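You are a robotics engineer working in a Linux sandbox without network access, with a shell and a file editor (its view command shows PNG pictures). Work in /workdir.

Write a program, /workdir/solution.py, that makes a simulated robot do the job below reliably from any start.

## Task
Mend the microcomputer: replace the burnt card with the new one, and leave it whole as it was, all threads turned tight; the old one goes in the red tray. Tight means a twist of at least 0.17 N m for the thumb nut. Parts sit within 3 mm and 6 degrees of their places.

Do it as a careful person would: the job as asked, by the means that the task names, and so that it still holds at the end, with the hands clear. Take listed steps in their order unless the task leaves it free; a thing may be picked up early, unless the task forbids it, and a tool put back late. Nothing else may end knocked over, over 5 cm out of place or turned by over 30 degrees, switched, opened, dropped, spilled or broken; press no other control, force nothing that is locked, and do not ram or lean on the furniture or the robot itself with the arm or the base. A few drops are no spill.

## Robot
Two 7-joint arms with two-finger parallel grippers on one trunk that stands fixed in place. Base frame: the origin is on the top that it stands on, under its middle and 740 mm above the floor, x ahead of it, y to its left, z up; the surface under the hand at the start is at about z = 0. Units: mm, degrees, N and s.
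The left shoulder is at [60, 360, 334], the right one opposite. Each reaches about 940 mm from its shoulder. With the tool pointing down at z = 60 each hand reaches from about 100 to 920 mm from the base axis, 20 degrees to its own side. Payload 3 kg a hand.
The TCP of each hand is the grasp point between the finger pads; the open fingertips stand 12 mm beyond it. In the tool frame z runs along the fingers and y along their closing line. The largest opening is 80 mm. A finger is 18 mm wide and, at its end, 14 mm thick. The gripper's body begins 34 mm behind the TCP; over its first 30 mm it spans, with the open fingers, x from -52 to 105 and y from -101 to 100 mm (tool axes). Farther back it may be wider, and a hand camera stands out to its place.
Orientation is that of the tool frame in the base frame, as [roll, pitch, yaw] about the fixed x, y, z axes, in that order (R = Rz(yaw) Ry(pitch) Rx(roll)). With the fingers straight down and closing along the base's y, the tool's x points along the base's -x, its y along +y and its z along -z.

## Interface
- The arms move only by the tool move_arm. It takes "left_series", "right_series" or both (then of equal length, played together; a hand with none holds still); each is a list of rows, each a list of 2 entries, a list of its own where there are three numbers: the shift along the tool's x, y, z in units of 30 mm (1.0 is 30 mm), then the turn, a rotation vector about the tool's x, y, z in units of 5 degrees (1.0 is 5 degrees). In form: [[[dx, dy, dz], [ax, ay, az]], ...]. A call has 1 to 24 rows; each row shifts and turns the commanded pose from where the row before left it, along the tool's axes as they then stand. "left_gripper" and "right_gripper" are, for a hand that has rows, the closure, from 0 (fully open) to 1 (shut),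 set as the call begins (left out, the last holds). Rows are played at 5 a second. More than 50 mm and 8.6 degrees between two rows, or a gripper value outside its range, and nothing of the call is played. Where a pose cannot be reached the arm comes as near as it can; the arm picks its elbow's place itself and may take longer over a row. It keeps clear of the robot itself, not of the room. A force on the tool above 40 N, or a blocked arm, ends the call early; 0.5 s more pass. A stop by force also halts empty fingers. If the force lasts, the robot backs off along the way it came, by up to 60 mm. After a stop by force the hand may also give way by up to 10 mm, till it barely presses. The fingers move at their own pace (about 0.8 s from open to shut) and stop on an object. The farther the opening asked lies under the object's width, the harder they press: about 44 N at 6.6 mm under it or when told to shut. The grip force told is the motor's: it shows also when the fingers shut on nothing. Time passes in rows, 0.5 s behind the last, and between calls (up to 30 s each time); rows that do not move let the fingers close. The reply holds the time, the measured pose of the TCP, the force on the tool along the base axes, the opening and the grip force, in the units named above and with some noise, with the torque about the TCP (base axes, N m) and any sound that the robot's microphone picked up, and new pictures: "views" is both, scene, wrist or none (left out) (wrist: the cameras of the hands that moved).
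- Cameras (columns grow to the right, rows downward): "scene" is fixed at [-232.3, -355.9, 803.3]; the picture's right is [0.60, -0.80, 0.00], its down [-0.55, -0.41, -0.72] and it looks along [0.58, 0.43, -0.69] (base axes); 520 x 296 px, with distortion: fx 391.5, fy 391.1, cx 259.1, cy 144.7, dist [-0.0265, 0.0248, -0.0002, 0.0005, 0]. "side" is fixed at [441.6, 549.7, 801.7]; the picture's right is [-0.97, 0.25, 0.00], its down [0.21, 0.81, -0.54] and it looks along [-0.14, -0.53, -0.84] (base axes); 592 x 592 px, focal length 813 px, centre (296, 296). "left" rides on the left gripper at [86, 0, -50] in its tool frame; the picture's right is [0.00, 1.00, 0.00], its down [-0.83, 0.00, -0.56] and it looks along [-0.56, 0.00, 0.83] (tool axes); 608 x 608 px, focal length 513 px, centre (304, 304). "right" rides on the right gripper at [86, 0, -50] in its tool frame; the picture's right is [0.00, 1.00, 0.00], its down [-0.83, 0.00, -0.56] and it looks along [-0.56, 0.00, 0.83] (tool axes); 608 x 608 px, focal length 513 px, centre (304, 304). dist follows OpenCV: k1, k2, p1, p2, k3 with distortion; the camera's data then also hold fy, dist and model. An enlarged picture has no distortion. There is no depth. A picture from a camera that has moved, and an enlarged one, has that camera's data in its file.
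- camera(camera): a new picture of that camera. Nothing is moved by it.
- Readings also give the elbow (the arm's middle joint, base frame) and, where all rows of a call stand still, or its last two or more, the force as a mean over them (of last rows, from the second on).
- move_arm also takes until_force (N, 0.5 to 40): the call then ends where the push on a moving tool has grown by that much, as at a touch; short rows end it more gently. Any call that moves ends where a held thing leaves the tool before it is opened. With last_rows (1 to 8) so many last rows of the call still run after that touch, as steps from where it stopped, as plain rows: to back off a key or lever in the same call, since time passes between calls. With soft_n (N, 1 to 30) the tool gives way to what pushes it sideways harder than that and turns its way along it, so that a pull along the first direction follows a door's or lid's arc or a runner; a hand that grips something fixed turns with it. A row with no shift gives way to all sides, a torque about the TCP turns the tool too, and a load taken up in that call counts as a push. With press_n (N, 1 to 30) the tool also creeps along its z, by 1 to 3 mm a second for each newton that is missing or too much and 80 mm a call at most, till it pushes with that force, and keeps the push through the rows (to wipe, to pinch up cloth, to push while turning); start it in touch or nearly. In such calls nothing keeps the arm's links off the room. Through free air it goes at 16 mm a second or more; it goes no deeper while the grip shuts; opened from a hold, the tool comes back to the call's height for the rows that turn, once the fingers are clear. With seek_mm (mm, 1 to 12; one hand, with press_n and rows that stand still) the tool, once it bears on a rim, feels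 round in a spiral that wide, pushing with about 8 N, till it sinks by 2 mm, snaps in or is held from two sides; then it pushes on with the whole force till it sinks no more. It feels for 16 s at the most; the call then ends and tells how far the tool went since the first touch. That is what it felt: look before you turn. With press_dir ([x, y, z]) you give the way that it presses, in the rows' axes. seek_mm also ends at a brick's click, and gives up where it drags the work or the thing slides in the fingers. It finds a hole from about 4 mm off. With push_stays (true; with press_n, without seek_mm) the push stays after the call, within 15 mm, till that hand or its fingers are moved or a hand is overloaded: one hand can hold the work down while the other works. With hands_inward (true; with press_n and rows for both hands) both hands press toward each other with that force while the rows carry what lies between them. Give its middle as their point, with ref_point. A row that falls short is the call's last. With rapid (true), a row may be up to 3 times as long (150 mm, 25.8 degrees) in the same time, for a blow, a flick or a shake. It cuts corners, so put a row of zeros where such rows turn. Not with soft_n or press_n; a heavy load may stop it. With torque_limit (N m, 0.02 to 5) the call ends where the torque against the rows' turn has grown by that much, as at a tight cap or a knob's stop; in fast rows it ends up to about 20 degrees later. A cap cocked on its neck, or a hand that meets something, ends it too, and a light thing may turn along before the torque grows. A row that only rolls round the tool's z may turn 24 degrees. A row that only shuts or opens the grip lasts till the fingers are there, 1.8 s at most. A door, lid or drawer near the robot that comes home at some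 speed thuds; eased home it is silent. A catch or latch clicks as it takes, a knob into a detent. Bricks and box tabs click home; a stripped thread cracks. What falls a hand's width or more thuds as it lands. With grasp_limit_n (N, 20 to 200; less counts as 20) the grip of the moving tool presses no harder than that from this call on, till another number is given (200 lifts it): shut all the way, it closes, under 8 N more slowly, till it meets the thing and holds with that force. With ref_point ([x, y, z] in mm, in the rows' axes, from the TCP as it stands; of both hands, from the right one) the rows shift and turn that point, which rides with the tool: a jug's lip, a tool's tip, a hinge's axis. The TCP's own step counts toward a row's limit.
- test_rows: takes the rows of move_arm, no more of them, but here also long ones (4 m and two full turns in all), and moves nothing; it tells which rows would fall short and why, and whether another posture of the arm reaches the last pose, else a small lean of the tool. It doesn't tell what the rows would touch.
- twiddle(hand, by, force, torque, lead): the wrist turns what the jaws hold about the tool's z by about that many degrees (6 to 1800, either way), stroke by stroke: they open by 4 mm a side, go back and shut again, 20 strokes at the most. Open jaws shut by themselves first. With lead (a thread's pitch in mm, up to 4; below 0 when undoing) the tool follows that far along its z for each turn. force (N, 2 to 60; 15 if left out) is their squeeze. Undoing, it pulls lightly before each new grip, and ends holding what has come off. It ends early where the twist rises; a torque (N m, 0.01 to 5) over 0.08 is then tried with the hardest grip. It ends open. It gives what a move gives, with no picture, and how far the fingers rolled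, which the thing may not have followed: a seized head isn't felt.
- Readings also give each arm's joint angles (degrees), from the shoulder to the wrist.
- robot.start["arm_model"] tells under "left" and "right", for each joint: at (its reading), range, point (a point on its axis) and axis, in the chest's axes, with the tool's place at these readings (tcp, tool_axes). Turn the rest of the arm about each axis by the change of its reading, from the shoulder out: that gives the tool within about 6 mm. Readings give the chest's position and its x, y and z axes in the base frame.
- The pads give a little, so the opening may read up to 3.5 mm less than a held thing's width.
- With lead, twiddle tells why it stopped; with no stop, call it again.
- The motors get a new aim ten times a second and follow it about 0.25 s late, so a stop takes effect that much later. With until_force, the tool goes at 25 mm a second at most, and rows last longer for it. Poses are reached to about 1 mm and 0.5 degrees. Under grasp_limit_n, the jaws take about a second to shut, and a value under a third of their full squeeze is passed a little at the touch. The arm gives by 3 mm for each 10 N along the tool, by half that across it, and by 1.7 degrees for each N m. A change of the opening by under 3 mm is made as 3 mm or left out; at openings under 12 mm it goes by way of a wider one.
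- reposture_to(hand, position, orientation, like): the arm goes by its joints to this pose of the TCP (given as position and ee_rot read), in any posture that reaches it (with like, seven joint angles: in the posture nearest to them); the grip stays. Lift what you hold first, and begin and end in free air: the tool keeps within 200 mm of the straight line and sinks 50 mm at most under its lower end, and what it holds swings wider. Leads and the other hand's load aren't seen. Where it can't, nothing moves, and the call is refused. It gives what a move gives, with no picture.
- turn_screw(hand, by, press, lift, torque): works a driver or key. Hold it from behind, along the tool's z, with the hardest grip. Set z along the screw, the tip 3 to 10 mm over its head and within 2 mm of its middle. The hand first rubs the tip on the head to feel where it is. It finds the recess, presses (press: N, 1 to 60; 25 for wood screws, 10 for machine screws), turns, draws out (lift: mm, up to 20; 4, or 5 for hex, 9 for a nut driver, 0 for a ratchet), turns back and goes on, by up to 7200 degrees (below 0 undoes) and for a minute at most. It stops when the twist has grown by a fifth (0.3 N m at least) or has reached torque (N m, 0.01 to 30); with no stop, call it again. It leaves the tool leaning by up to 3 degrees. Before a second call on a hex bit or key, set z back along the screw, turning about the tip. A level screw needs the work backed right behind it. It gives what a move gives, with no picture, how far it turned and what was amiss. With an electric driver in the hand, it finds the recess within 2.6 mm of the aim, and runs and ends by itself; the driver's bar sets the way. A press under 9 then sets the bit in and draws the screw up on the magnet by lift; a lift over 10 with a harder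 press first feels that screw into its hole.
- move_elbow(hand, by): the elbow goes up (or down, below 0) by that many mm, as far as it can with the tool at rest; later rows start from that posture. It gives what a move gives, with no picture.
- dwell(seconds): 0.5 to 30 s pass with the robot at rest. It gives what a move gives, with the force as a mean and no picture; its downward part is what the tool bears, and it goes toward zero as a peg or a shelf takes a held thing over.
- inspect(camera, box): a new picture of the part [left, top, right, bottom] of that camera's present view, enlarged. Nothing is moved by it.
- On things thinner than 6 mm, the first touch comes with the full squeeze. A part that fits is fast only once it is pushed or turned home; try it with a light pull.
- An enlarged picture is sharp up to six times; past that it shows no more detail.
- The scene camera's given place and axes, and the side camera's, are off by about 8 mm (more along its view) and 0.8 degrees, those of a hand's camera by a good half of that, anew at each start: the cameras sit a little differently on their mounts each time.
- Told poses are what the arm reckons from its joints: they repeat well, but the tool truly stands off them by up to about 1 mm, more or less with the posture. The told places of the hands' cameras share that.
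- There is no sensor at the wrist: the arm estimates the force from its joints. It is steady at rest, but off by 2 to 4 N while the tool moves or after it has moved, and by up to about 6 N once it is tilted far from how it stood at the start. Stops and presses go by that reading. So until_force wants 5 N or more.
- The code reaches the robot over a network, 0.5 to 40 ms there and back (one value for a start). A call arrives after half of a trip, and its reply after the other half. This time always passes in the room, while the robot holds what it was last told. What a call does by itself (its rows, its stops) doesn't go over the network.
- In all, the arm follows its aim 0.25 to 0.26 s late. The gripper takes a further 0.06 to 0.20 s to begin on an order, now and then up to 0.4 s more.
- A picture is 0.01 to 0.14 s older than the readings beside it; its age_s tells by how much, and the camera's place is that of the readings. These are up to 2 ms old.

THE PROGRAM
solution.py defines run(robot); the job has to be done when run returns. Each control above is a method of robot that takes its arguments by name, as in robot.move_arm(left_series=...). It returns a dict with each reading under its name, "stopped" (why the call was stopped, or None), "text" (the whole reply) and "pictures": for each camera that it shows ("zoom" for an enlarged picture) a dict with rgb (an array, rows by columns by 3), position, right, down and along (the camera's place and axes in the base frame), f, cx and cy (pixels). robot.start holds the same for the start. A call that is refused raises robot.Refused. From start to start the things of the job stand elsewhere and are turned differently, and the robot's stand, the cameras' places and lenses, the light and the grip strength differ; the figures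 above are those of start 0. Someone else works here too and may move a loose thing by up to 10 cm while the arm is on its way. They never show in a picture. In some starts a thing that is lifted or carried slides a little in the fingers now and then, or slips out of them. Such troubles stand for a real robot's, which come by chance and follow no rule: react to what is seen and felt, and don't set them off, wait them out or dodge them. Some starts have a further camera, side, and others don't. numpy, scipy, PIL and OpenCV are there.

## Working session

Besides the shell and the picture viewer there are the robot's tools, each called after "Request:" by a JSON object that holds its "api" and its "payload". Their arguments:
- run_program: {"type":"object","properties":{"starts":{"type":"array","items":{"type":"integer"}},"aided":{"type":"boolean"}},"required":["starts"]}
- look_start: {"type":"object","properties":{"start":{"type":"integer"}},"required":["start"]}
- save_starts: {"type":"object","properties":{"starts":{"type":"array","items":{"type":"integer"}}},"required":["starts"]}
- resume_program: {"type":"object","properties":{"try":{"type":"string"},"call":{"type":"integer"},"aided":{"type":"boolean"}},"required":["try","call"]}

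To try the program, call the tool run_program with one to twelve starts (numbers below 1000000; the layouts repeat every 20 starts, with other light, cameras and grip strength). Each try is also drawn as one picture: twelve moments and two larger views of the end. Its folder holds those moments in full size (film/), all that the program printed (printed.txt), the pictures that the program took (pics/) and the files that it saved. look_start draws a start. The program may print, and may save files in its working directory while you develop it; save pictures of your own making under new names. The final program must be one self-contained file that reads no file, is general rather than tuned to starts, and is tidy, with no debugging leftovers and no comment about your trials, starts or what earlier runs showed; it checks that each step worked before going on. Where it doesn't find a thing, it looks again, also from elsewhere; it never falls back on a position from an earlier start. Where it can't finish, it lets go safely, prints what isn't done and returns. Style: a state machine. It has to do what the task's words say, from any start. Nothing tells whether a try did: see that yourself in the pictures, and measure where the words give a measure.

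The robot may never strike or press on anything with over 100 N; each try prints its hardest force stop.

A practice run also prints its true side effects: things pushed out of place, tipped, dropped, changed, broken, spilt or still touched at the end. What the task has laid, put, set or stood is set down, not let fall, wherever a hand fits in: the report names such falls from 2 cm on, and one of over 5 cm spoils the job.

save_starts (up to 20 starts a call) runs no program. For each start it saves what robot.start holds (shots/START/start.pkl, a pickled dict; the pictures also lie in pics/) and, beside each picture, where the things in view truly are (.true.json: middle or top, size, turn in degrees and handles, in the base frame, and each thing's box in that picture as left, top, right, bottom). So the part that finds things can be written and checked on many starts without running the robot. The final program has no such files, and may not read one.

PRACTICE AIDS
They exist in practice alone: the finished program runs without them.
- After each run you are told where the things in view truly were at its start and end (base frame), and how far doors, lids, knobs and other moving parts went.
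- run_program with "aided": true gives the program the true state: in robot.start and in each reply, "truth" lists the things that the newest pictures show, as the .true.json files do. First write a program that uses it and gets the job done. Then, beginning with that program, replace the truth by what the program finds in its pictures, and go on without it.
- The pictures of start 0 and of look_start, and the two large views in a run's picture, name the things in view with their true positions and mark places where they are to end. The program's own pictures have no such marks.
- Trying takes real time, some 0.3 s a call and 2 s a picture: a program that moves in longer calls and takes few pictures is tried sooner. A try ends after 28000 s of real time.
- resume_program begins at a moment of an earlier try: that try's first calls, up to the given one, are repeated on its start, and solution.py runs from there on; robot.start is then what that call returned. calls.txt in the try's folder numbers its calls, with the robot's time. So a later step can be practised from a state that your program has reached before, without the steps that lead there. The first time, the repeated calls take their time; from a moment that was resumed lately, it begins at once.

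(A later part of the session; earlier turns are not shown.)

```bash
cd /workdir/dev; sed -n 1,390p job.py
```

```text
STAND, STANDING_TOP = block((-42, 42), (-24, 24), (-32, -32)), 76.0
STAND_PILLARS = [(0, 0, 44, 22, -66), (-36.5, 0, 3.5, 5, -32), (36.5, 0, 3.5, 5, -32)]
PITCH, THREAD = 1.0, 6.3
LOW_TILTS, PIVOT_TILTS = (-25, 50), (-46, 70)
PRESS_OPENING = 12.0


class Job:
    """The state machine and what it knows of the bench."""
    PATIENCE = 12

    def __init__(self, robot):
        self.robot = robot
        self.left, self.right = Arm(robot, 'left'), Arm(robot, 'right')
        self.arm, self.room, self.stand, self.slot, self.presses = self.left, None, None, None, 0
        self.misses, self.doubts, self.looked_from = [], [], []
        self.cage, self.lid, self.tray = Cage('cage'), Lid('lid'), Tray('red tray')
        self.old, self.new = BurntCard('burnt card'), Card('new card')
        self.nuts = right, left = Nut('right nut', -1), Nut('left nut', 1)
        self.old.twin, self.new.twin, right.twin, left.twin = self.new, self.old, left, right
        # A nut is turned by the arm from the other side, whose wrist has room to roll there.
        self.usual = {right: self.left, left: self.right, self.lid: self.left, self.old: self.left, self.new: self.right}
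        self.states = {
            'survey the bench': (self.survey,),
            'undo the right nut': (self.undo, right),
            'put the right nut aside': (self.park, right),
            'undo the left nut': (self.undo, left),
            'put the left nut aside': (self.park, left),
            'put the lid aside': (self.park, self.lid),
            'pull the burnt card': (self.pull,),
            'lay the burnt card in the tray': (self.scrap,),
            'put the new card in its slot': (self.insert,),
            'press the new card home': (self.seat,),
            'put the lid on': (self.close,),
            'set the right nut on its stud': (self.set_nut, right),
            'tighten the right nut': (self.tighten, right),
            'set the left nut on its stud': (self.set_nut, left),
            'tighten the left nut': (self.tighten, left),
            'take the hands away': (self.withdraw,),
        }

    def run(self, state='survey the bench'):
        """Each state checks its own result. It returns a state to go back to, or None to go on; trouble repeats it."""
        names, entries = list(self.states), Counter()
        while state:
            entries[state] += 1
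            if entries[state] > self.PATIENCE:
                return self.give_up(names[names.index(state):])
            action, *things = self.states[state]
            mark(self, state)  #dev
            try:
                state = action(*things) or (names + [None])[names.index(state) + 1]
            except (Trouble, self.robot.Refused) as trouble:
                print(f'{state}: {trouble}')
                note('TROUBLE', state, trouble)  #dev
                self.back_off()
        print('The microcomputer is mended.')

    def trying(self):
        return suppress(Trouble, self.robot.Refused)

    def back_off(self):
        """Gets the hand free after trouble, and the arm into a good posture."""
        arm = self.arm
        with self.trying():
            if not arm.load and 8 < arm.width < 45:
                arm.open(arm.width + 10)
            if arm.z < 170:
                self.lift() if arm.load else arm.feel(raised(arm.T, 45), 12, 5)
        with self.trying():
            if arm.twisted and self.room:
                arm.raise_elbow()
                for goal in (raised(arm.T, 320 - arm.z), self.over_cage(arm, 320)):
                    if arm.z < 290:
                        arm.play(arm.rows(arm.path((arm.T, goal), 20), 20), until_force=9)
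                if arm.z > 240:
                    arm.swing(self.over_cage(arm, 320))

    def give_up(self, undone):
        arm = self.arm
        with self.trying():
            if arm.load:
                self.put_down()
        with self.trying():
            if arm.load:
                arm.feel(raised(arm.T, -arm.z), 6, 4)
        with self.trying():
            if arm.load:
                self.release()
        with self.trying():
            self.withdraw()
        print('Not done:', '; '.join(undone))

    # Moving about

    def over_cage(self, arm, z, y=0.0):
        """A tool pose above the cage, with the camera on the arm's own side."""
        return self.cage.last @ hand_pose(0, y, z - LID_TOP, 90 * arm.sense)

    def route(self, stops, step):
        """A path from the hand through some poses, raised over whatever stands under it, with its cost."""
        arm = self.arm
        path = np.vstack([arm.T[None]] + [arm.path(ends, step, 3)[1:] for ends in zip([arm.T] + stops, stops)])
        safe = np.maximum(self.room.safe_heights(path, arm.cloud), 0 if arm.load else 150)
        safe = np.minimum(np.maximum.accumulate(safe), np.maximum.accumulate(safe[::-1])[::-1])
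        path[:, 2, 3] = np.maximum(path[:, 2, 3], maximum_filter1d(safe, 7, mode='nearest'))
        strain = np.minimum(arm.strain(path), 100)
        return safe.max() + 6 * (strain.max() + strain.mean()) + len(path) / 2, path

    def travel(self, goal, **options):
        """Brings the working hand to a pose: up, across and down. Where room is tight, it turns at a point off the line."""
        arm = self.arm
        step = 25 if arm.load else 35
        routes = [self.route([goal], step)]
        if routes[0][0] > 280:
            points = [point for radius in (70, 140) for point in arc((arm.T + goal)[:3, 3] / 2, radius, count=8).points]
            routes += [self.route([pose(point, arm.T[:3, :3]), pose(point, goal[:3, :3]), goal], step) for point in points]
        note('    routes', np.round([cost for cost, _ in routes])) if len(routes) > 1 else None  #dev
        path = min(routes, key=first)[1]
        arm.rise(path[0, 2, 3], step)
        arm.go_along(path[::3], step, **options)
        arm.raise_elbow()
        if arm.z > goal[2, 3] + 2:
            arm.descend(goal) if arm.load else arm.go(goal, 20)

    def other(self, arm):
        return self.right if arm is self.left else self.left

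    def use(self, arm):
        """Makes this the working arm."""
        if arm is not self.arm:
            self.withdraw()
            self.arm = arm
            arm.swing(arm.round_shoulder(0, 380))
            arm.swing(self.over_cage(arm, 360))
        if arm.mount is None:
            self.calibrate()
        return arm

    def withdraw(self):
        if self.room:
            self.travel(self.over_cage(self.arm, 360))
        self.arm.stand_by()

    # Looking

    def found(self, thing, T):
        """Notes where a thing is, and with it whatever it stands in or carries."""
        thing.T = thing.last = upright(*T[:3, 3], yaw_of(T)) if tilt_of(T) < thing.level else T
        self.room.place(thing.name, carry(T, thing.cloud))
        compare(thing)  #dev
        if thing is self.new and tilt_of(T) < 10 and abs(T[2, 3] - STANDING_TOP) < 8:
            self.stand = upright(*T[:2, 3], STANDING_TOP, yaw_of(T))
            self.room.place('stand', carry(self.stand, STAND))
        if thing is self.cage and self.cage.closed:
            self.found(self.lid, T)
            for nut in self.nuts:
                if nut.height is not None:
                    self.on_stud(nut, nut.height)

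    def stud(self, nut, height):
        """The pose of a nut on its stud, this high above its seat."""
        return self.cage.T @ pose((0, nut.side * STUD_Y, nut.LENGTH + height))

    def on_stud(self, nut, height):
        nut.height = height
        self.found(nut, self.stud(nut, height))

    def spot_cage(self, views):
        """Finds the closed cage roughly, in pictures by a camera that is not calibrated yet."""
        guesses = [guess for view in views for guess in self.lid.guesses([view], None, SEEMING_HEIGHTS)]
        if not guesses:
            raise Trouble('the microcomputer cannot be found')
        T = max(guesses, key=first)[1]
        self.cage.last = upright(*T[:2, 3], LID_TOP, yaw_of(T))

    def calibrate(self):
        """Finds where the working hand's camera truly sits, from three views of the closed lid."""
        arm, views = self.arm, []
        arm.go(self.over_cage(arm, 300))
        self.spot_cage([arm.look()])
        arm.go(self.over_cage(arm, 220))
        middle = arm.heading(arm.T)
        for yaw in (middle - 90 * arm.sense, middle + 90 * arm.sense, middle):
            arm.roll_to(yaw)
            views.append(arm.look())
        result = calibrate(views, self.cage.last)
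        if result is None:
            raise Trouble('the lid is not seen clearly')
        arm.mount, self.cage.T = result
        self.cage.last = self.cage.T
        note('    mount', show(arm.mount))  #dev

    def confirm(self, thing):
        """Checks that a thing is still where it was, and measures it anew. Returns the picture.

        A thing that was doubted in a place and then found there again is merely hidden from here.
        """
        view, before = self.arm.look(), thing.T
        merit, T = thing.measure(view)
        if merit < 0.5:
            if any(distance(before, doubt) < 3 for doubt in self.doubts):
                return view
            self.doubts.append(before)
            thing.lose()
            raise Trouble(f'the {thing.name} is not where it was')
        self.found(thing, T)
        if distance(T, before) > 10:
            raise Trouble(f'the {thing.name} has moved')
        return view

    def see_cage(self, arm, z, y=0.0):
        """Measures the cage, which stands loose, with the arm that is to work on it."""
        self.locate(self.cage)
        self.travel(self.over_cage(self.use(arm), z, y))
        return self.confirm(self.cage)

    def regard(self):
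        """Measures how the load lies in the fingers."""
        arm, thing = self.arm, self.arm.load
        share, hold = thing.fit_in_hand(arm.look(at_load=True), arm.T, arm.hold)
        if share > 0.5:
            arm.hold = hold
        note('    hold', show(arm.hold), 'lean %.1f share %.2f' % (lean_of(arm.hold), share)); compare(thing, arm.T @ arm.hold)  #dev

    def views_of(self, place, height):
        """Pictures of a place from two sides, by an arm that can take them; none if neither can."""
        wanted = np.array([upright(*place, yaw) @ pose(R=turn('y', tilt)) @ hand_pose(64 - 0.45 * height, 0, height)
                           for yaw in range(0, 360, 20) for tilt in (0, -15, 20, 40)])
        for arm in [self.arm] if self.arm.load else [self.arm, self.other(self.arm)]:
            tools = wanted.copy()
            tools[:, 2, 3] = np.maximum(tools[:, 2, 3], self.room.safe_heights(tools, arm.cloud))
            eyes = carry_each(tools, EYE[None])[:, 0]
            sights = (eyes - place) / np.linalg.norm(eyes - place, axis=1)[:, None]
            hidden = self.room.gap(np.linspace(place, eyes, 16, axis=1)[:, 2:], 4) < 0
            costs = (arm.strain(tools) + (tools - wanted)[:, 2, 3] / 8 + 12 * hidden + 5 * np.arccos(-tools[:, 2, 2].clip(-1, 1))
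                     + np.abs(arm.heading(tools) - arm.heading(arm.T)) / 90
                     + 2 * sum(np.linalg.norm(eyes - eye, axis=1) < 40 for eye in self.looked_from))
            chosen = []
            for k in np.argsort(costs)[:np.sum(costs < 22)]:
                if np.all(sights[chosen] @ sights[k] < 0.9) and arm.reaches(tools[k]):
                    chosen.append(k)
                if len(chosen) == 2:
                    self.use(arm)
                    self.looked_from += list(eyes[chosen])
                    return [self.travel(T, opening=None if arm.load else 80) or arm.look() for T in tools[chosen]]
        return []

    def places_to_examine(self, thing):
        """Under its last place; then wherever something like it shows, over wider and wider rings about that."""
        near, tried = thing.middle, []
        yield np.r_[near[:2], min(near[2], self.room.height(near[None], 12) + 15)]
        for radius, count in ((0, 1), (170, 6), (340, 10)):
            places = arc(near * (1, 1, 0), radius, count=count).points
            for place in places[self.room.height(places[:, None], 0) < Room.WALL]:
                for score, T in thing.candidates(self.views_of(place, 290))[:4]:
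                    spot = carry(T, thing.centre)
                    if np.linalg.norm(spot - place) < 220 and all(np.linalg.norm(spot - other) > 25 for other in tried):
                        tried.append(spot)
                        yield spot

    def locate(self, thing):
        """Seeks a thing that is lost. A nut may turn out to have fallen on its stud."""
        if thing.T is not None or thing is self.arm.load:
            return
        self.looked_from, best = [], (0, None)
        for count, place in enumerate(self.places_to_examine(thing)):
            best = max(best, thing.identify(self.views_of(place, 150), place), key=first)
            note('    examine', thing.name, place, round(best[0], 2), show(best[1]))  #dev
            if best[0] > max(1.13 - 0.03 * count, 1):
                break
        if best[0] < 0.95:
            raise Trouble(f'the {thing.name} cannot be found')
        self.found(thing, best[1])
        if thing in self.nuts and thing.bottom > LID_TOP - 5 and tilt_of(thing.T) < 20:
            self.see_cage(self.arm, 200)
            offset = carry(inv(self.stud(thing, 0)), thing.T[:3, 3])
            if np.hypot(*offset[:2]) < 4 and offset[2] < THREAD + 3:
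                self.on_stud(thing, offset[2])

    # Taking and putting

    def able(self, thing, arm, hold):
        """True if this arm can bring a thing to its place, holding it this way round."""
        if thing in (self.lid, self.new):
            goal = self.cage.last if thing is self.lid else self.cage.slot(self.slot)
            yaw = arm.heading(goal @ inv(hold))
            return np.isfinite(arm.strain(hand_pose(*goal[:3, 3], yaw)))
        return arm is self.usual[thing]

    def hindrance(self, thing, arm, hold):
        """0 for a hold in which a thing can go to its place; else a cost for the changes of grip it needs."""
        lean, across = lean_of(hold), abs(hold[1, 2])
        beyond = max(thing.leans[0] - lean, lean - thing.leans[1], 0)
        return 30 * (not self.able(thing, arm, hold)) + (30 + beyond / 3) * (beyond > 0) + 90 * across * (across > 0.3)

    def plan_grip(self, thing):
        """The arm and tool pose of the best way to take a thing, and a cost for how little room the fingers have there."""
        tools = np.reshape(thing.grips(thing.T), (-1, 4, 4))
        self.room.remove(thing.name)
        crowding = np.maximum(*(self.room.crowding(drawn_back(tools, back), thing.opening) for back in (0, 25)))
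        self.room.place(thing.name, carry(thing.T, thing.cloud))
        tools, costs, options = tools[crowding < 100], crowding[crowding < 100], []
        for T, pillars in ((self.cage.last, self.cage.pillars), (self.stand, STAND_PILLARS)):
            costs = costs + (0 if T is None else 3 * rubbing(inv(T) @ tools, thing.opening, pillars))
        for tight, T in zip(costs, tools):
            hold = inv(T) @ thing.T
            aside = carry(inv(hold), (0, 0, thing.depth))[1]
            cost = tight + 0.15 * abs(lean_of(hold)) + 30 * abs(hold[1, 2]) + 2 * abs(aside) + 12 * self.missed(T, 15, 12)
            options += [(cost + arm.strain(T) + 8 * (arm is not self.usual[thing]) + self.hindrance(thing, arm, hold), arm, T, tight)
                        for arm in (self.left, self.right)]
        for cost, arm, T, tight in sorted(options, key=first):
            if arm.reaches(T) and arm.reaches(drawn_back(T, 45)):
                note('    grip', arm.hand, round(cost, 1), 'tight', round(tight), show(T))  #dev
                return arm, T, tight
        return None, None, np.inf

    def missed(self, T, shift, angle):
        """How often the hand has failed at a pose about like this one."""
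        return sum(distance(T, miss) < shift and angle_between(T, miss) < angle for miss in self.misses)

    def plan_drag(self, thing):
        """The arm and the tool poses for drawing a thing along the bench to where it can be gripped; None for both if none."""
        room, flat = self.room, thing.laid_flat(thing.T)
        room.remove(thing.name)
        ways, costs = room.ways_out(carry(flat, thing.cloud))
        grips = (ways[:, -1:] @ np.array(thing.grips(flat))[::5]).reshape(-1, 4, 4)
        ease = room.crowding(grips, thing.opening) + np.minimum(self.left.strain(grips), self.right.strain(grips))
        costs += np.minimum(ease.reshape(len(ways), -1).min(1), 120)
        tools = np.array([drawn_back(hand_pose(*pad + (4 + abs(tilt) / 4) * UP, yaw, tilt), FINGERTIP)
                          for pad in carry(thing.T, thing.pads) for yaw in range(0, 360, 10) for tilt in (0, -20, 20, 35, 50)])
        tools = tools[room.crowding(tools, PRESS_OPENING) < 100]
        awkward = 30 * (1 + tools[:, 2, 2]) + [8 * self.missed(T, 12, 180) for T in tools]
        options = []
        for k in np.argsort(costs)[:60]:
            paths = (ways[k, ::3, None] @ tools).reshape(-1, 4, 4)
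            crowding = room.crowding(paths, PRESS_OPENING).reshape(5, -1).max(0)
            for arm in (self.left, self.right):
                total = costs[k] + awkward + crowding + arm.strain(paths).reshape(5, -1).max(0) + 3 * (arm is not self.arm)
                options += [(total[j], arm, ways[k] @ tools[j]) for j in np.argsort(total)[:4] if total[j] < 260 and crowding[j] < 100]
        room.place(thing.name, carry(thing.T, thing.cloud))
        for cost, arm, path in sorted(options, key=first):
            if abs(arm.heading(path[-1]) - arm.heading(path[0])) < 90 and arm.reaches(path[0]) and arm.reaches(path[-1]):
                note('    drag', arm.hand, round(cost, 1), show(path[0]), show(path[-1]))  #dev
                return arm, path
        return None, None

    def drag(self, thing):
        """Presses the fingertips on a thing and draws it out into the open. False if there is no way to."""
        arm, path = self.plan_drag(thing)
        if arm is None:
            return False
        self.use(arm)
        self.travel(raised(path[0], 45), opening=PRESS_OPENING)
        self.misses.append(path[0])
        thing.lose()
        if not arm.feel(raised(path[0], 8), 7, 5) and not arm.feel(raised(path[0], -14), 5, 1.2):
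            raise Trouble(f'the fingers missed the {thing.name}')
        way = path @ inv(path[0])
        arm.play(arm.rows(way @ arm.T, 2.5), press_n=5, press_dir=(-arm.T[2, :3]).tolist())
        thing.lose(way[-1] @ thing.laid_flat(thing.last))
        arm.go(raised(arm.T, 45), 15)
        return True

    def lies_loose(self, thing):
        """True unless a thing is in or on the cage, or is a card that stands in its stand."""
        outside = np.any(np.abs(carry(inv(self.cage.last) @ thing.T, thing.cloud.mean(0))[:2]) > (44, 80))
        return outside and (tilt_of(thing.T) > 12 or not isinstance(thing, Card))

    def take(self, thing):
        """Grips and lifts a thing. Where the hand has no room, or keeps missing it, it is drawn elsewhere first."""
        for drags in range(4):
            self.locate(thing)
            arm, grip, tight = self.plan_grip(thing)
            easy = arm and tight + 30 * self.missed(grip, 25, 180) < 55
            if easy or drags == 3 or not self.lies_loose(thing) or not self.drag(thing):
                break
        if arm is None:
            raise Trouble(f'there is no way to take the {thing.name}')
        self.use(arm)
        self.travel(drawn_back(grip, 45), opening=thing.opening)
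        before = thing.middle
        self.confirm(thing)
        grip = pose(thing.middle - before) @ grip
        self.grasp(thing, min(thing.grips(thing.T), key=lambda T: angle_between(T, grip) + distance(T, grip), default=grip))
        self.lift()

    def grasp(self, thing, grip):
```

```bash
cd /workdir/dev; sed -n 391,790p job.py
```

```text
        arm = self.arm
        arm.go(drawn_back(grip, 35), 10)
        touched = arm.feel(drawn_back(grip, 6), 9, 5) or arm.feel(grip, 6, 1.5)
        missed = distance(arm.T, grip) > 6
        if touched:
            arm.go(drawn_back(arm.T, 2))
        if missed or not arm.shut(thing):
            thing.lose()
            self.misses.append(grip)
            raise Trouble(f'the fingers missed the {thing.name}')
        self.hold(thing)

    def hold(self, thing):
        self.arm.load, self.arm.hold = thing, thing.squared(inv(self.arm.T) @ thing.T)
        self.room.remove(thing.name)
        if thing is self.lid:
            self.cage.closed = False

    def lift(self, pull=None):
        """Lifts the load clear of its seat. A card that stands askew is first set straight, so that it does not bind."""
        arm, thing = self.arm, self.arm.load
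        T = arm.T @ arm.hold
        if isinstance(thing, Card) and 3 < tilt_of(T) < 25:
            straight = upright(*carry(T, (0, 0, -55)), yaw_of(T)) @ pose((0, 0, 55))
            arm.feel(straight @ inv(arm.hold), 10)
        start = arm.T
        if arm.feel(raised(start, thing.lift), pull or thing.pull, 2.5) or arm.force[2] < -11:
            self.misses.append(start)
            if arm.feel(raised(start, -3), 11, 2):
                self.release(steady=False)
            raise Trouble(f'the {thing.name} is caught')
        if isinstance(thing, Card):
            self.regard()

    def lower(self, goal):
        """Lowers the load till it touches; that has to be at about the goal's height."""
        arm = self.arm
        if arm.feel(raised(goal, 10), 9, 5):
            raise Trouble(f'something was in the way of the {arm.load.name}')
        arm.feel(raised(goal, -8), 5, 1.2)

    def release(self, steady=True):
        """Lets the load go and draws the hand back. Unless it stands steady, it has to be sought afterwards."""
        arm, thing = self.arm, self.arm.load
        self.found(thing, arm.T @ arm.hold)
        if not steady:
            thing.lose()
        arm.open(thing.opening)
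        arm.go(drawn_back(arm.T, 45), 15)

    def resting(self, tilt):
        """The tool pose over the origin, at this tilt, in which the hand or its load just touches the bench."""
        tool = hand_pose(0, 0, 0, 0, tilt)
        return raised(tool, -carry(tool, self.arm.cloud)[:, 2].min())

    def touch_bench(self, tool, *next_uses):
        """Sets the load on a free spot that also suits the first of the next uses (arm, tool pose) that it can."""
        arm, thing = self.arm, self.arm.load
        footprint = carry(tool @ arm.hold, thing.cloud)
        spots = (self.room.free_spot([(arm, raised(tool, 4)), use], footprint, thing.opening) for use in next_uses)
        spot = next((spot for spot in spots if spot is not None), None)
        note('    spot', show(spot))  #dev
        if spot is None:
            raise Trouble(f'there is no room for the {thing.name}')
        self.room.place('doubtful spot', carry(spot, footprint) * (1, 1, 0))
        self.travel(raised(spot @ tool, 30))
        self.lower(spot @ tool)
        self.room.remove('doubtful spot')

    def put_down(self):
        """Puts the load on the bench, as nearly at rest as the hand allows, where it can be taken in a better grip."""
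        arm, thing, lean = self.arm, self.arm.load, lean_of(self.arm.hold)
        wanted = min((wrap(lean + rest) for rest in thing.rests), key=lambda tilt: abs(tilt - 15))
        tilt = np.clip(wanted, *LOW_TILTS)
        again = hand_pose(0, 0, 18, 0, np.clip(wrap(tilt - lean), *LOW_TILTS))
        taker = arm if self.able(thing, arm, arm.hold) else self.other(arm)
        self.touch_bench(self.resting(tilt), (taker, again), (arm, again), (arm, raised(self.resting(tilt), 4)))
        self.release(steady=abs(wanted - tilt) < 5 and tilt_of(arm.T @ arm.hold) < 15)
        if thing.T is not None:
            self.confirm(thing)

    def pivot(self):
        """Stands the card on the bench and, gripping it lightly, swings the hand about its tab till it is in line."""
        arm, card, lean = self.arm, self.arm.load, lean_of(self.arm.hold)
        hinge = carry(arm.hold, (0, 0, -5))
        swung = pose(hinge) @ pose(R=turn('y', -lean)) @ pose(-hinge)
        self.touch_bench(self.resting(lean), (arm, self.resting(lean) @ swung))
        count = int(np.ceil(abs(lean) / 12))
        for _ in range(count):
            arm.play([STILL] + [[[0, 0, 0], [0, -lean / count / 20, 0]]] * 4, 0, grasp_limit_n=20,
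                     ref_point=hinge.tolist(), press_n=8, press_dir=(-arm.T[2, :3]).tolist())
        arm.hold = inv(swung) @ arm.hold
        arm.shut(card)
        arm.go(raised(arm.T, 20), 5)
        self.regard()

    def fetch(self, thing):
        """Gets a thing into a hand that can bring it to its place; if need be, by way of the bench."""
        for _ in range(6):
            if self.arm.load is not thing:
                self.take(thing)
            arm = self.arm
            if not self.hindrance(thing, arm, arm.hold):
                return arm
            if thing is self.new and self.able(thing, arm, arm.hold) and PIVOT_TILTS[0] < lean_of(arm.hold) < PIVOT_TILTS[1]:
                self.pivot()
            else:
                self.put_down()
        raise Trouble(f'the {thing.name} cannot be got into a good grip')

    def aim(self, thing):
        """Measures the load once more, over its place."""
        self.regard()
        if self.hindrance(thing, self.arm, self.arm.hold):
            raise Trouble(f'the {thing.name} has turned in the fingers')

    # The states

    def survey(self):
        arm, views = self.left, []
        for either in (self.left, self.right):
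            either.rise(400)
        self.right.stand_by()
        for x, y in ((410, 450), (320, 140), (300, -110)):
            arm.swing(hand_pose(x, y, 430, 0, 34))
            views.append(arm.look())
        self.spot_cage(views)
        arm.swing(self.over_cage(arm, 360))
        self.calibrate()
        for view in views:
            view.T = view.told @ arm.mount
        self.room = Room(views, [self.left.shoulder, self.right.shoulder])
        self.found(self.cage, self.cage.T)
        for thing, z in ((self.tray, 0), (self.new, STANDING_TOP)):
            guesses = [(score - tilt_of(T) / 300 - distance(T, self.cage.T) / 1500, T) for k in range(3)
                       for score, T in thing.guesses(views[k:] + views[:k], None, [z + thing.centre[2]])]
            score, T = max(guesses, key=first, default=(0, None))
            note('    survey', thing.name, round(score, 2), show(T))  #dev
            if score > 0.3:
                self.found(thing, upright(*carry(T, thing.centre)[:2], z, yaw_of(T)))
            thing.lose(thing.T if score > 0.3 else self.cage.T)

    def grip_on_stud(self, nut, yaw):
        """Takes a fresh grip on a nut that sits on its stud, at this yaw of the wrist."""
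        arm = self.arm
        arm.roll_to(yaw, opening=nut.opening - 3)
        grip = nut.grip(nut.T, hand_pose(0, 0, 0, yaw)[:3, :3])
        if arm.z > grip[2, 3] + 10:
            arm.go(raised(grip, 20), 10)
            touched = arm.feel(grip, 8, 4)
        else:
            touched = arm.go(grip)
        if touched or not arm.shut(nut):
            nut.lose()
            raise Trouble(f'the fingers missed the {nut.name}')

    def undo(self, nut):
        if nut.height is None:
            return
        arm = self.usual[nut]
        self.see_cage(arm, 165, nut.side * STUD_Y)
        low, high = arm.roll_range(nut.middle)
        for _ in range(14):
            self.grip_on_stud(nut, low)
            if arm.roll_to(high):
                raise Trouble(f'the {nut.name} does not turn')
            self.on_stud(nut, min(nut.height + PITCH * (high - low) / 360, THREAD))
            before = arm.z
            if nut.height > THREAD / 2 and not arm.feel(raised(arm.T, 6), 5, 1):
                nut.T, nut.height = raised(nut.T, arm.z - before), None
                self.hold(nut)
                return self.lift()
            arm.open(nut.opening - 3)
        raise Trouble(f'the {nut.name} does not come off')

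    def park(self, thing):
        """Puts a thing down, upright and with room about it. One that has fallen like that may stay."""
        if self.arm.load is not thing:
            self.locate(thing)
            if thing in self.nuts and thing.height is not None:
                return f'undo the {thing.name}'
            self.room.remove(thing.name)
            clear = self.room.height(carry(thing.T, thing.cloud), 8) < 1
            arm, grip, _ = self.plan_grip(thing)
            if clear and arm and tilt_of(thing.T) < thing.level and not self.hindrance(thing, arm, inv(grip) @ thing.T):
                return None
            self.take(thing)
        self.put_down()
        return f'put the {thing.name} aside'

    def plan_lay(self, arm, hold):
        """The cost and tool pose for holding the burnt card as flat as the room allows, its low edge in the tray."""
        tools = np.array([self.tray.T @ hand_pose(0, 0, 0, yaw, tilt) for tilt in range(-25, 56, 5) for yaw in range(0, 360, 10)])
        cards, costs = tools @ hold, []
        for tool, card in zip(tools, cards):
            down = -card[:2, 2] / (np.linalg.norm(card[:2, 2]) + 1e-6)
            tool[:2, 3] += self.tray.T[:2, 3] - carry(card, (0, 0, -70))[:2] + 35 * down
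            tool[2, 3] += Tray.FLOOR - carry(tool @ hold, self.old.cloud)[:, 2].min()
            steep = abs(90 - tilt_of(card))
            costs.append(max(steep, 30) + 100 * (steep > 68) + 0.2 * abs(wrap(yaw_of(tool) - yaw_of(self.tray.T), 90)))
        costs = costs + arm.strain(tools) + self.room.crowding(tools, self.old.opening) + [25 * self.missed(T, 25, 20) for T in tools]
        return next(((costs[k], tools[k]) for k in np.argsort(costs) if costs[k] < 125 and arm.reaches(tools[k])), (np.inf, None))

    def pull(self):
        card = self.old
        if self.slot is not None and (card.T is None or self.arm.load):
            return
        self.use(self.left)
        self.locate(self.tray)
        view = self.see_cage(self.left, 165)
        yellow = painted([view], np.array([self.cage.slot(y) for y in Cage.SLOTS]), Card.paint[:1])
        note('    slots', yellow)  #dev
        if yellow.max() < 0.15:
            raise Trouble('none of the cards is like the new one')
        self.slot = Cage.SLOTS[yellow.argmax()]
        self.found(card, self.cage.slot(self.slot))
        grips = [self.slot_grip(card, self.left, tilt) for tilt in (0, -15, 25)]
        costs = [self.plan_lay(self.left, inv(grip) @ card.T)[0] for grip in grips]
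        note('    lays', np.array(costs))  #dev
        self.grasp_in_slot(card, grips[np.argmin(np.add(costs, (0, 12, 12)))])
        self.cage.filled = [y for y in Cage.SLOTS if y != self.slot]
        self.lift(pull=20)

    def slot_grip(self, card, arm, tilt):
        like = card.T @ hand_pose(0, 0, 0, 90 * arm.sense, tilt)
        return min(card.grips(card.T), key=lambda T: angle_between(T, like))

    def grasp_in_slot(self, card, grip):
        self.arm.go(drawn_back(grip, 45), opening=card.opening)
        self.grasp(card, grip)

    def scrap(self):
        card, tray = self.old, self.tray
        self.locate(tray)
        if self.arm.load is not card:
            self.locate(card)
            offset = carry(inv(tray.T) @ card.T, (0, 0, -35))
            if np.abs(offset[:2]).max() < 30 and offset[2] < 22:
                return None
            self.take(card)
        goal = self.plan_lay(self.arm, self.arm.hold)[1]
        note('    lay', show(goal))  #dev
        if goal is None:
            self.put_down()
            raise Trouble('the tray cannot be reached in this grip')
        self.travel(raised(goal, 45))
        before = tray.T
        self.confirm(tray)
        self.misses.append(goal)
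        self.lower(pose(tray.T[:3, 3] - before[:3, 3]) @ goal)
        self.release(steady=False)
        return 'lay the burnt card in the tray'

    def in_slot(self, T):
        """True if a card at this pose stands in the slot's guides."""
        offset = inv(self.cage.slot(self.slot)) @ T
        return np.all(np.abs(offset[:3, 3]) < (3, 5, 6)) and angle_between(offset, pose()) < 6

    def insert(self):
        card = self.new
        if not self.arm.load:
            self.use(self.right)
            self.locate(card)
        self.locate(self.cage)
        if not self.arm.load and self.in_slot(card.T):
            return
        arm = self.fetch(card)
        self.travel(raised(self.cage.slot(self.slot), 90) @ inv(arm.hold))
        self.confirm(self.cage)
        arm.descend(raised(self.cage.slot(self.slot), 50) @ inv(arm.hold))
        self.aim(card)
        self.confirm(self.cage)
        goal = self.cage.slot(self.slot) @ inv(arm.hold)
        arm.settle(raised(goal, 42))
        arm.feel(raised(goal, -3), 8, 2)
        if arm.z > goal[2, 3] + 5:
            raise Trouble('the new card does not go into its slot')

    def seat(self):
        """The card is home when it has snapped in, or stands as low as the others after being pressed twice."""
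        card = self.new
        self.locate(self.cage)
        self.locate(card)
        if not self.in_slot(self.arm.T @ self.arm.hold if self.arm.load else card.T):
            return 'put the new card in its slot'
        if not self.arm.load:
            self.see_cage(self.right, 165)
            self.found(card, self.cage.slot(self.slot))
            self.grasp_in_slot(card, self.slot_grip(card, self.right, 0))
        arm = self.arm
        arm.play([STILL] * 10, press_n=28, press_dir=(-arm.T[2, :3]).tolist())
        snapped, self.presses = 'snap' in arm.reply['text'], self.presses + 1
        arm.play(arm.rows([arm.T, raised(arm.T, 9)], 3))
        self.release()
        view = self.see_cage(arm, 165)
        T, share = fit([view], Model(card.solids[:1]), self.cage.slot(self.slot), (2, 0.3, 3, 0, 2, 0), (12, 6, 3, 2))
        note('    seated', snapped, show(inv(self.cage.slot(self.slot)) @ T), share); compare(card, T)  #dev
        if not snapped and (self.presses < 2 or T[2, 3] > self.cage.slot(self.slot)[2, 3] + 1.5):
            raise Trouble('the new card has not snapped in')
        self.cage.filled = Cage.SLOTS

    def lid_is_on(self):
        return distance(self.lid.T, self.cage.last) < 3.5 and angle_between(self.lid.T, self.cage.last) < 2

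    def close(self):
        lid = self.lid
        if self.arm.load is not lid:
            self.locate(lid)
            if self.lid_is_on():
                self.cage.closed = True
                return self.found(self.cage, upright(*lid.T[:2, 3], LID_TOP, yaw_of(lid.T)))
            if lid.bottom < LID_TOP / 2:
                self.see_cage(self.plan_grip(lid)[0] or self.arm, 165)
        arm = self.fetch(lid)
        self.travel(raised(self.cage.last, 30) @ inv(arm.hold))
        self.aim(lid)
        goal = self.cage.last @ inv(arm.hold)
        arm.settle(raised(goal, 16))
        if not arm.ease_on(raised(goal, -6), 7, 1.5, within=8):
            self.put_down()
            raise Trouble('the lid does not go over the studs')
        self.release()
        self.confirm(lid)
        return 'put the lid on'

    def nut_over_stud(self, nut, height):
        """The tool pose that holds a nut upright, with its foot over the stud, this high above its seat."""
        arm = self.arm
        tool = self.over_cage(arm, 0) @ pose(R=turn('y', lean_of(arm.hold)))
        foot = (0, 0, -nut.LENGTH)
        return pose(carry(self.stud(nut, height), foot) - carry(tool @ arm.hold, foot)) @ tool

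    def set_nut(self, nut):
        self.locate(self.cage)
        self.locate(nut)
        if nut.height is not None:
            return
        arm = self.fetch(nut)
        self.travel(self.nut_over_stud(nut, 30))
        self.confirm(self.cage)
        self.aim(nut)
        seat = self.nut_over_stud(nut, 0)
        arm.settle(raised(seat, 14))
        if not arm.ease_on(raised(seat, 2), 5, 1, within=THREAD):
            raise Trouble(f'the {nut.name} does not go over its stud')
        self.release()
        self.on_stud(nut, THREAD)

    def gauge(self, nut):
        """Measures how far a nut on its stud stands above its seat."""
        T, share = fit([self.arm.look()], nut.model_at(nut.T), nut.T, (0.7, 0.7, 2, 0, 0, 0), (12, 6, 3, 2))
        note('    height', show(T), round(share, 2)); compare(nut, T)  #dev
        if share > 0.5:
            self.on_stud(nut, nut.height + T[2, 3] - nut.T[2, 3])

    def tighten(self, nut):
        """Runs the nut down in long strokes, pressing till the thread has caught, and then pulls it tight."""
        again = f'set the {nut.name} on its stud'
        if nut.height is None:
            return again
        arm = self.usual[nut]
        self.see_cage(arm, 165, nut.side * STUD_Y)
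        low, high = arm.roll_range(nut.middle)
        stalls = 0
        for _ in range(20):
            self.grip_on_stud(nut, high)
            press = {'press_n': 5} if nut.height > THREAD - 1.2 else {}
            stopped = arm.roll_to(low, torque_limit=0.3, **press)
            self.on_stud(nut, nut.height - PITCH * (high - arm.heading(arm.T)) / 360)
            arm.open(nut.opening - 3)
            self.gauge(nut)
            stalls = stalls + 1 if stopped or nut.height > THREAD - 1.2 else 0
            if stalls > 4 or (stopped and nut.height < 1.5):
                break
        if nut.height > 1.5:
            self.undo(nut)
            return again
        self.grip_on_stud(nut, (low + high) / 2)
        for _ in range(2):
            arm.read(self.robot.twiddle(hand=arm.hand, by=720, force=15, torque=0.3, lead=PITCH))
            if 'rose to the torque' not in arm.reply['text']:
                raise Trouble(f'the {nut.name} is not tight yet')
        self.see_cage(arm, 165, nut.side * STUD_Y)
        return None


def run(robot):
    robot = Counted(robot)  #dev
    return develop(robot, Job)  #dev
    Job(robot).run()
```

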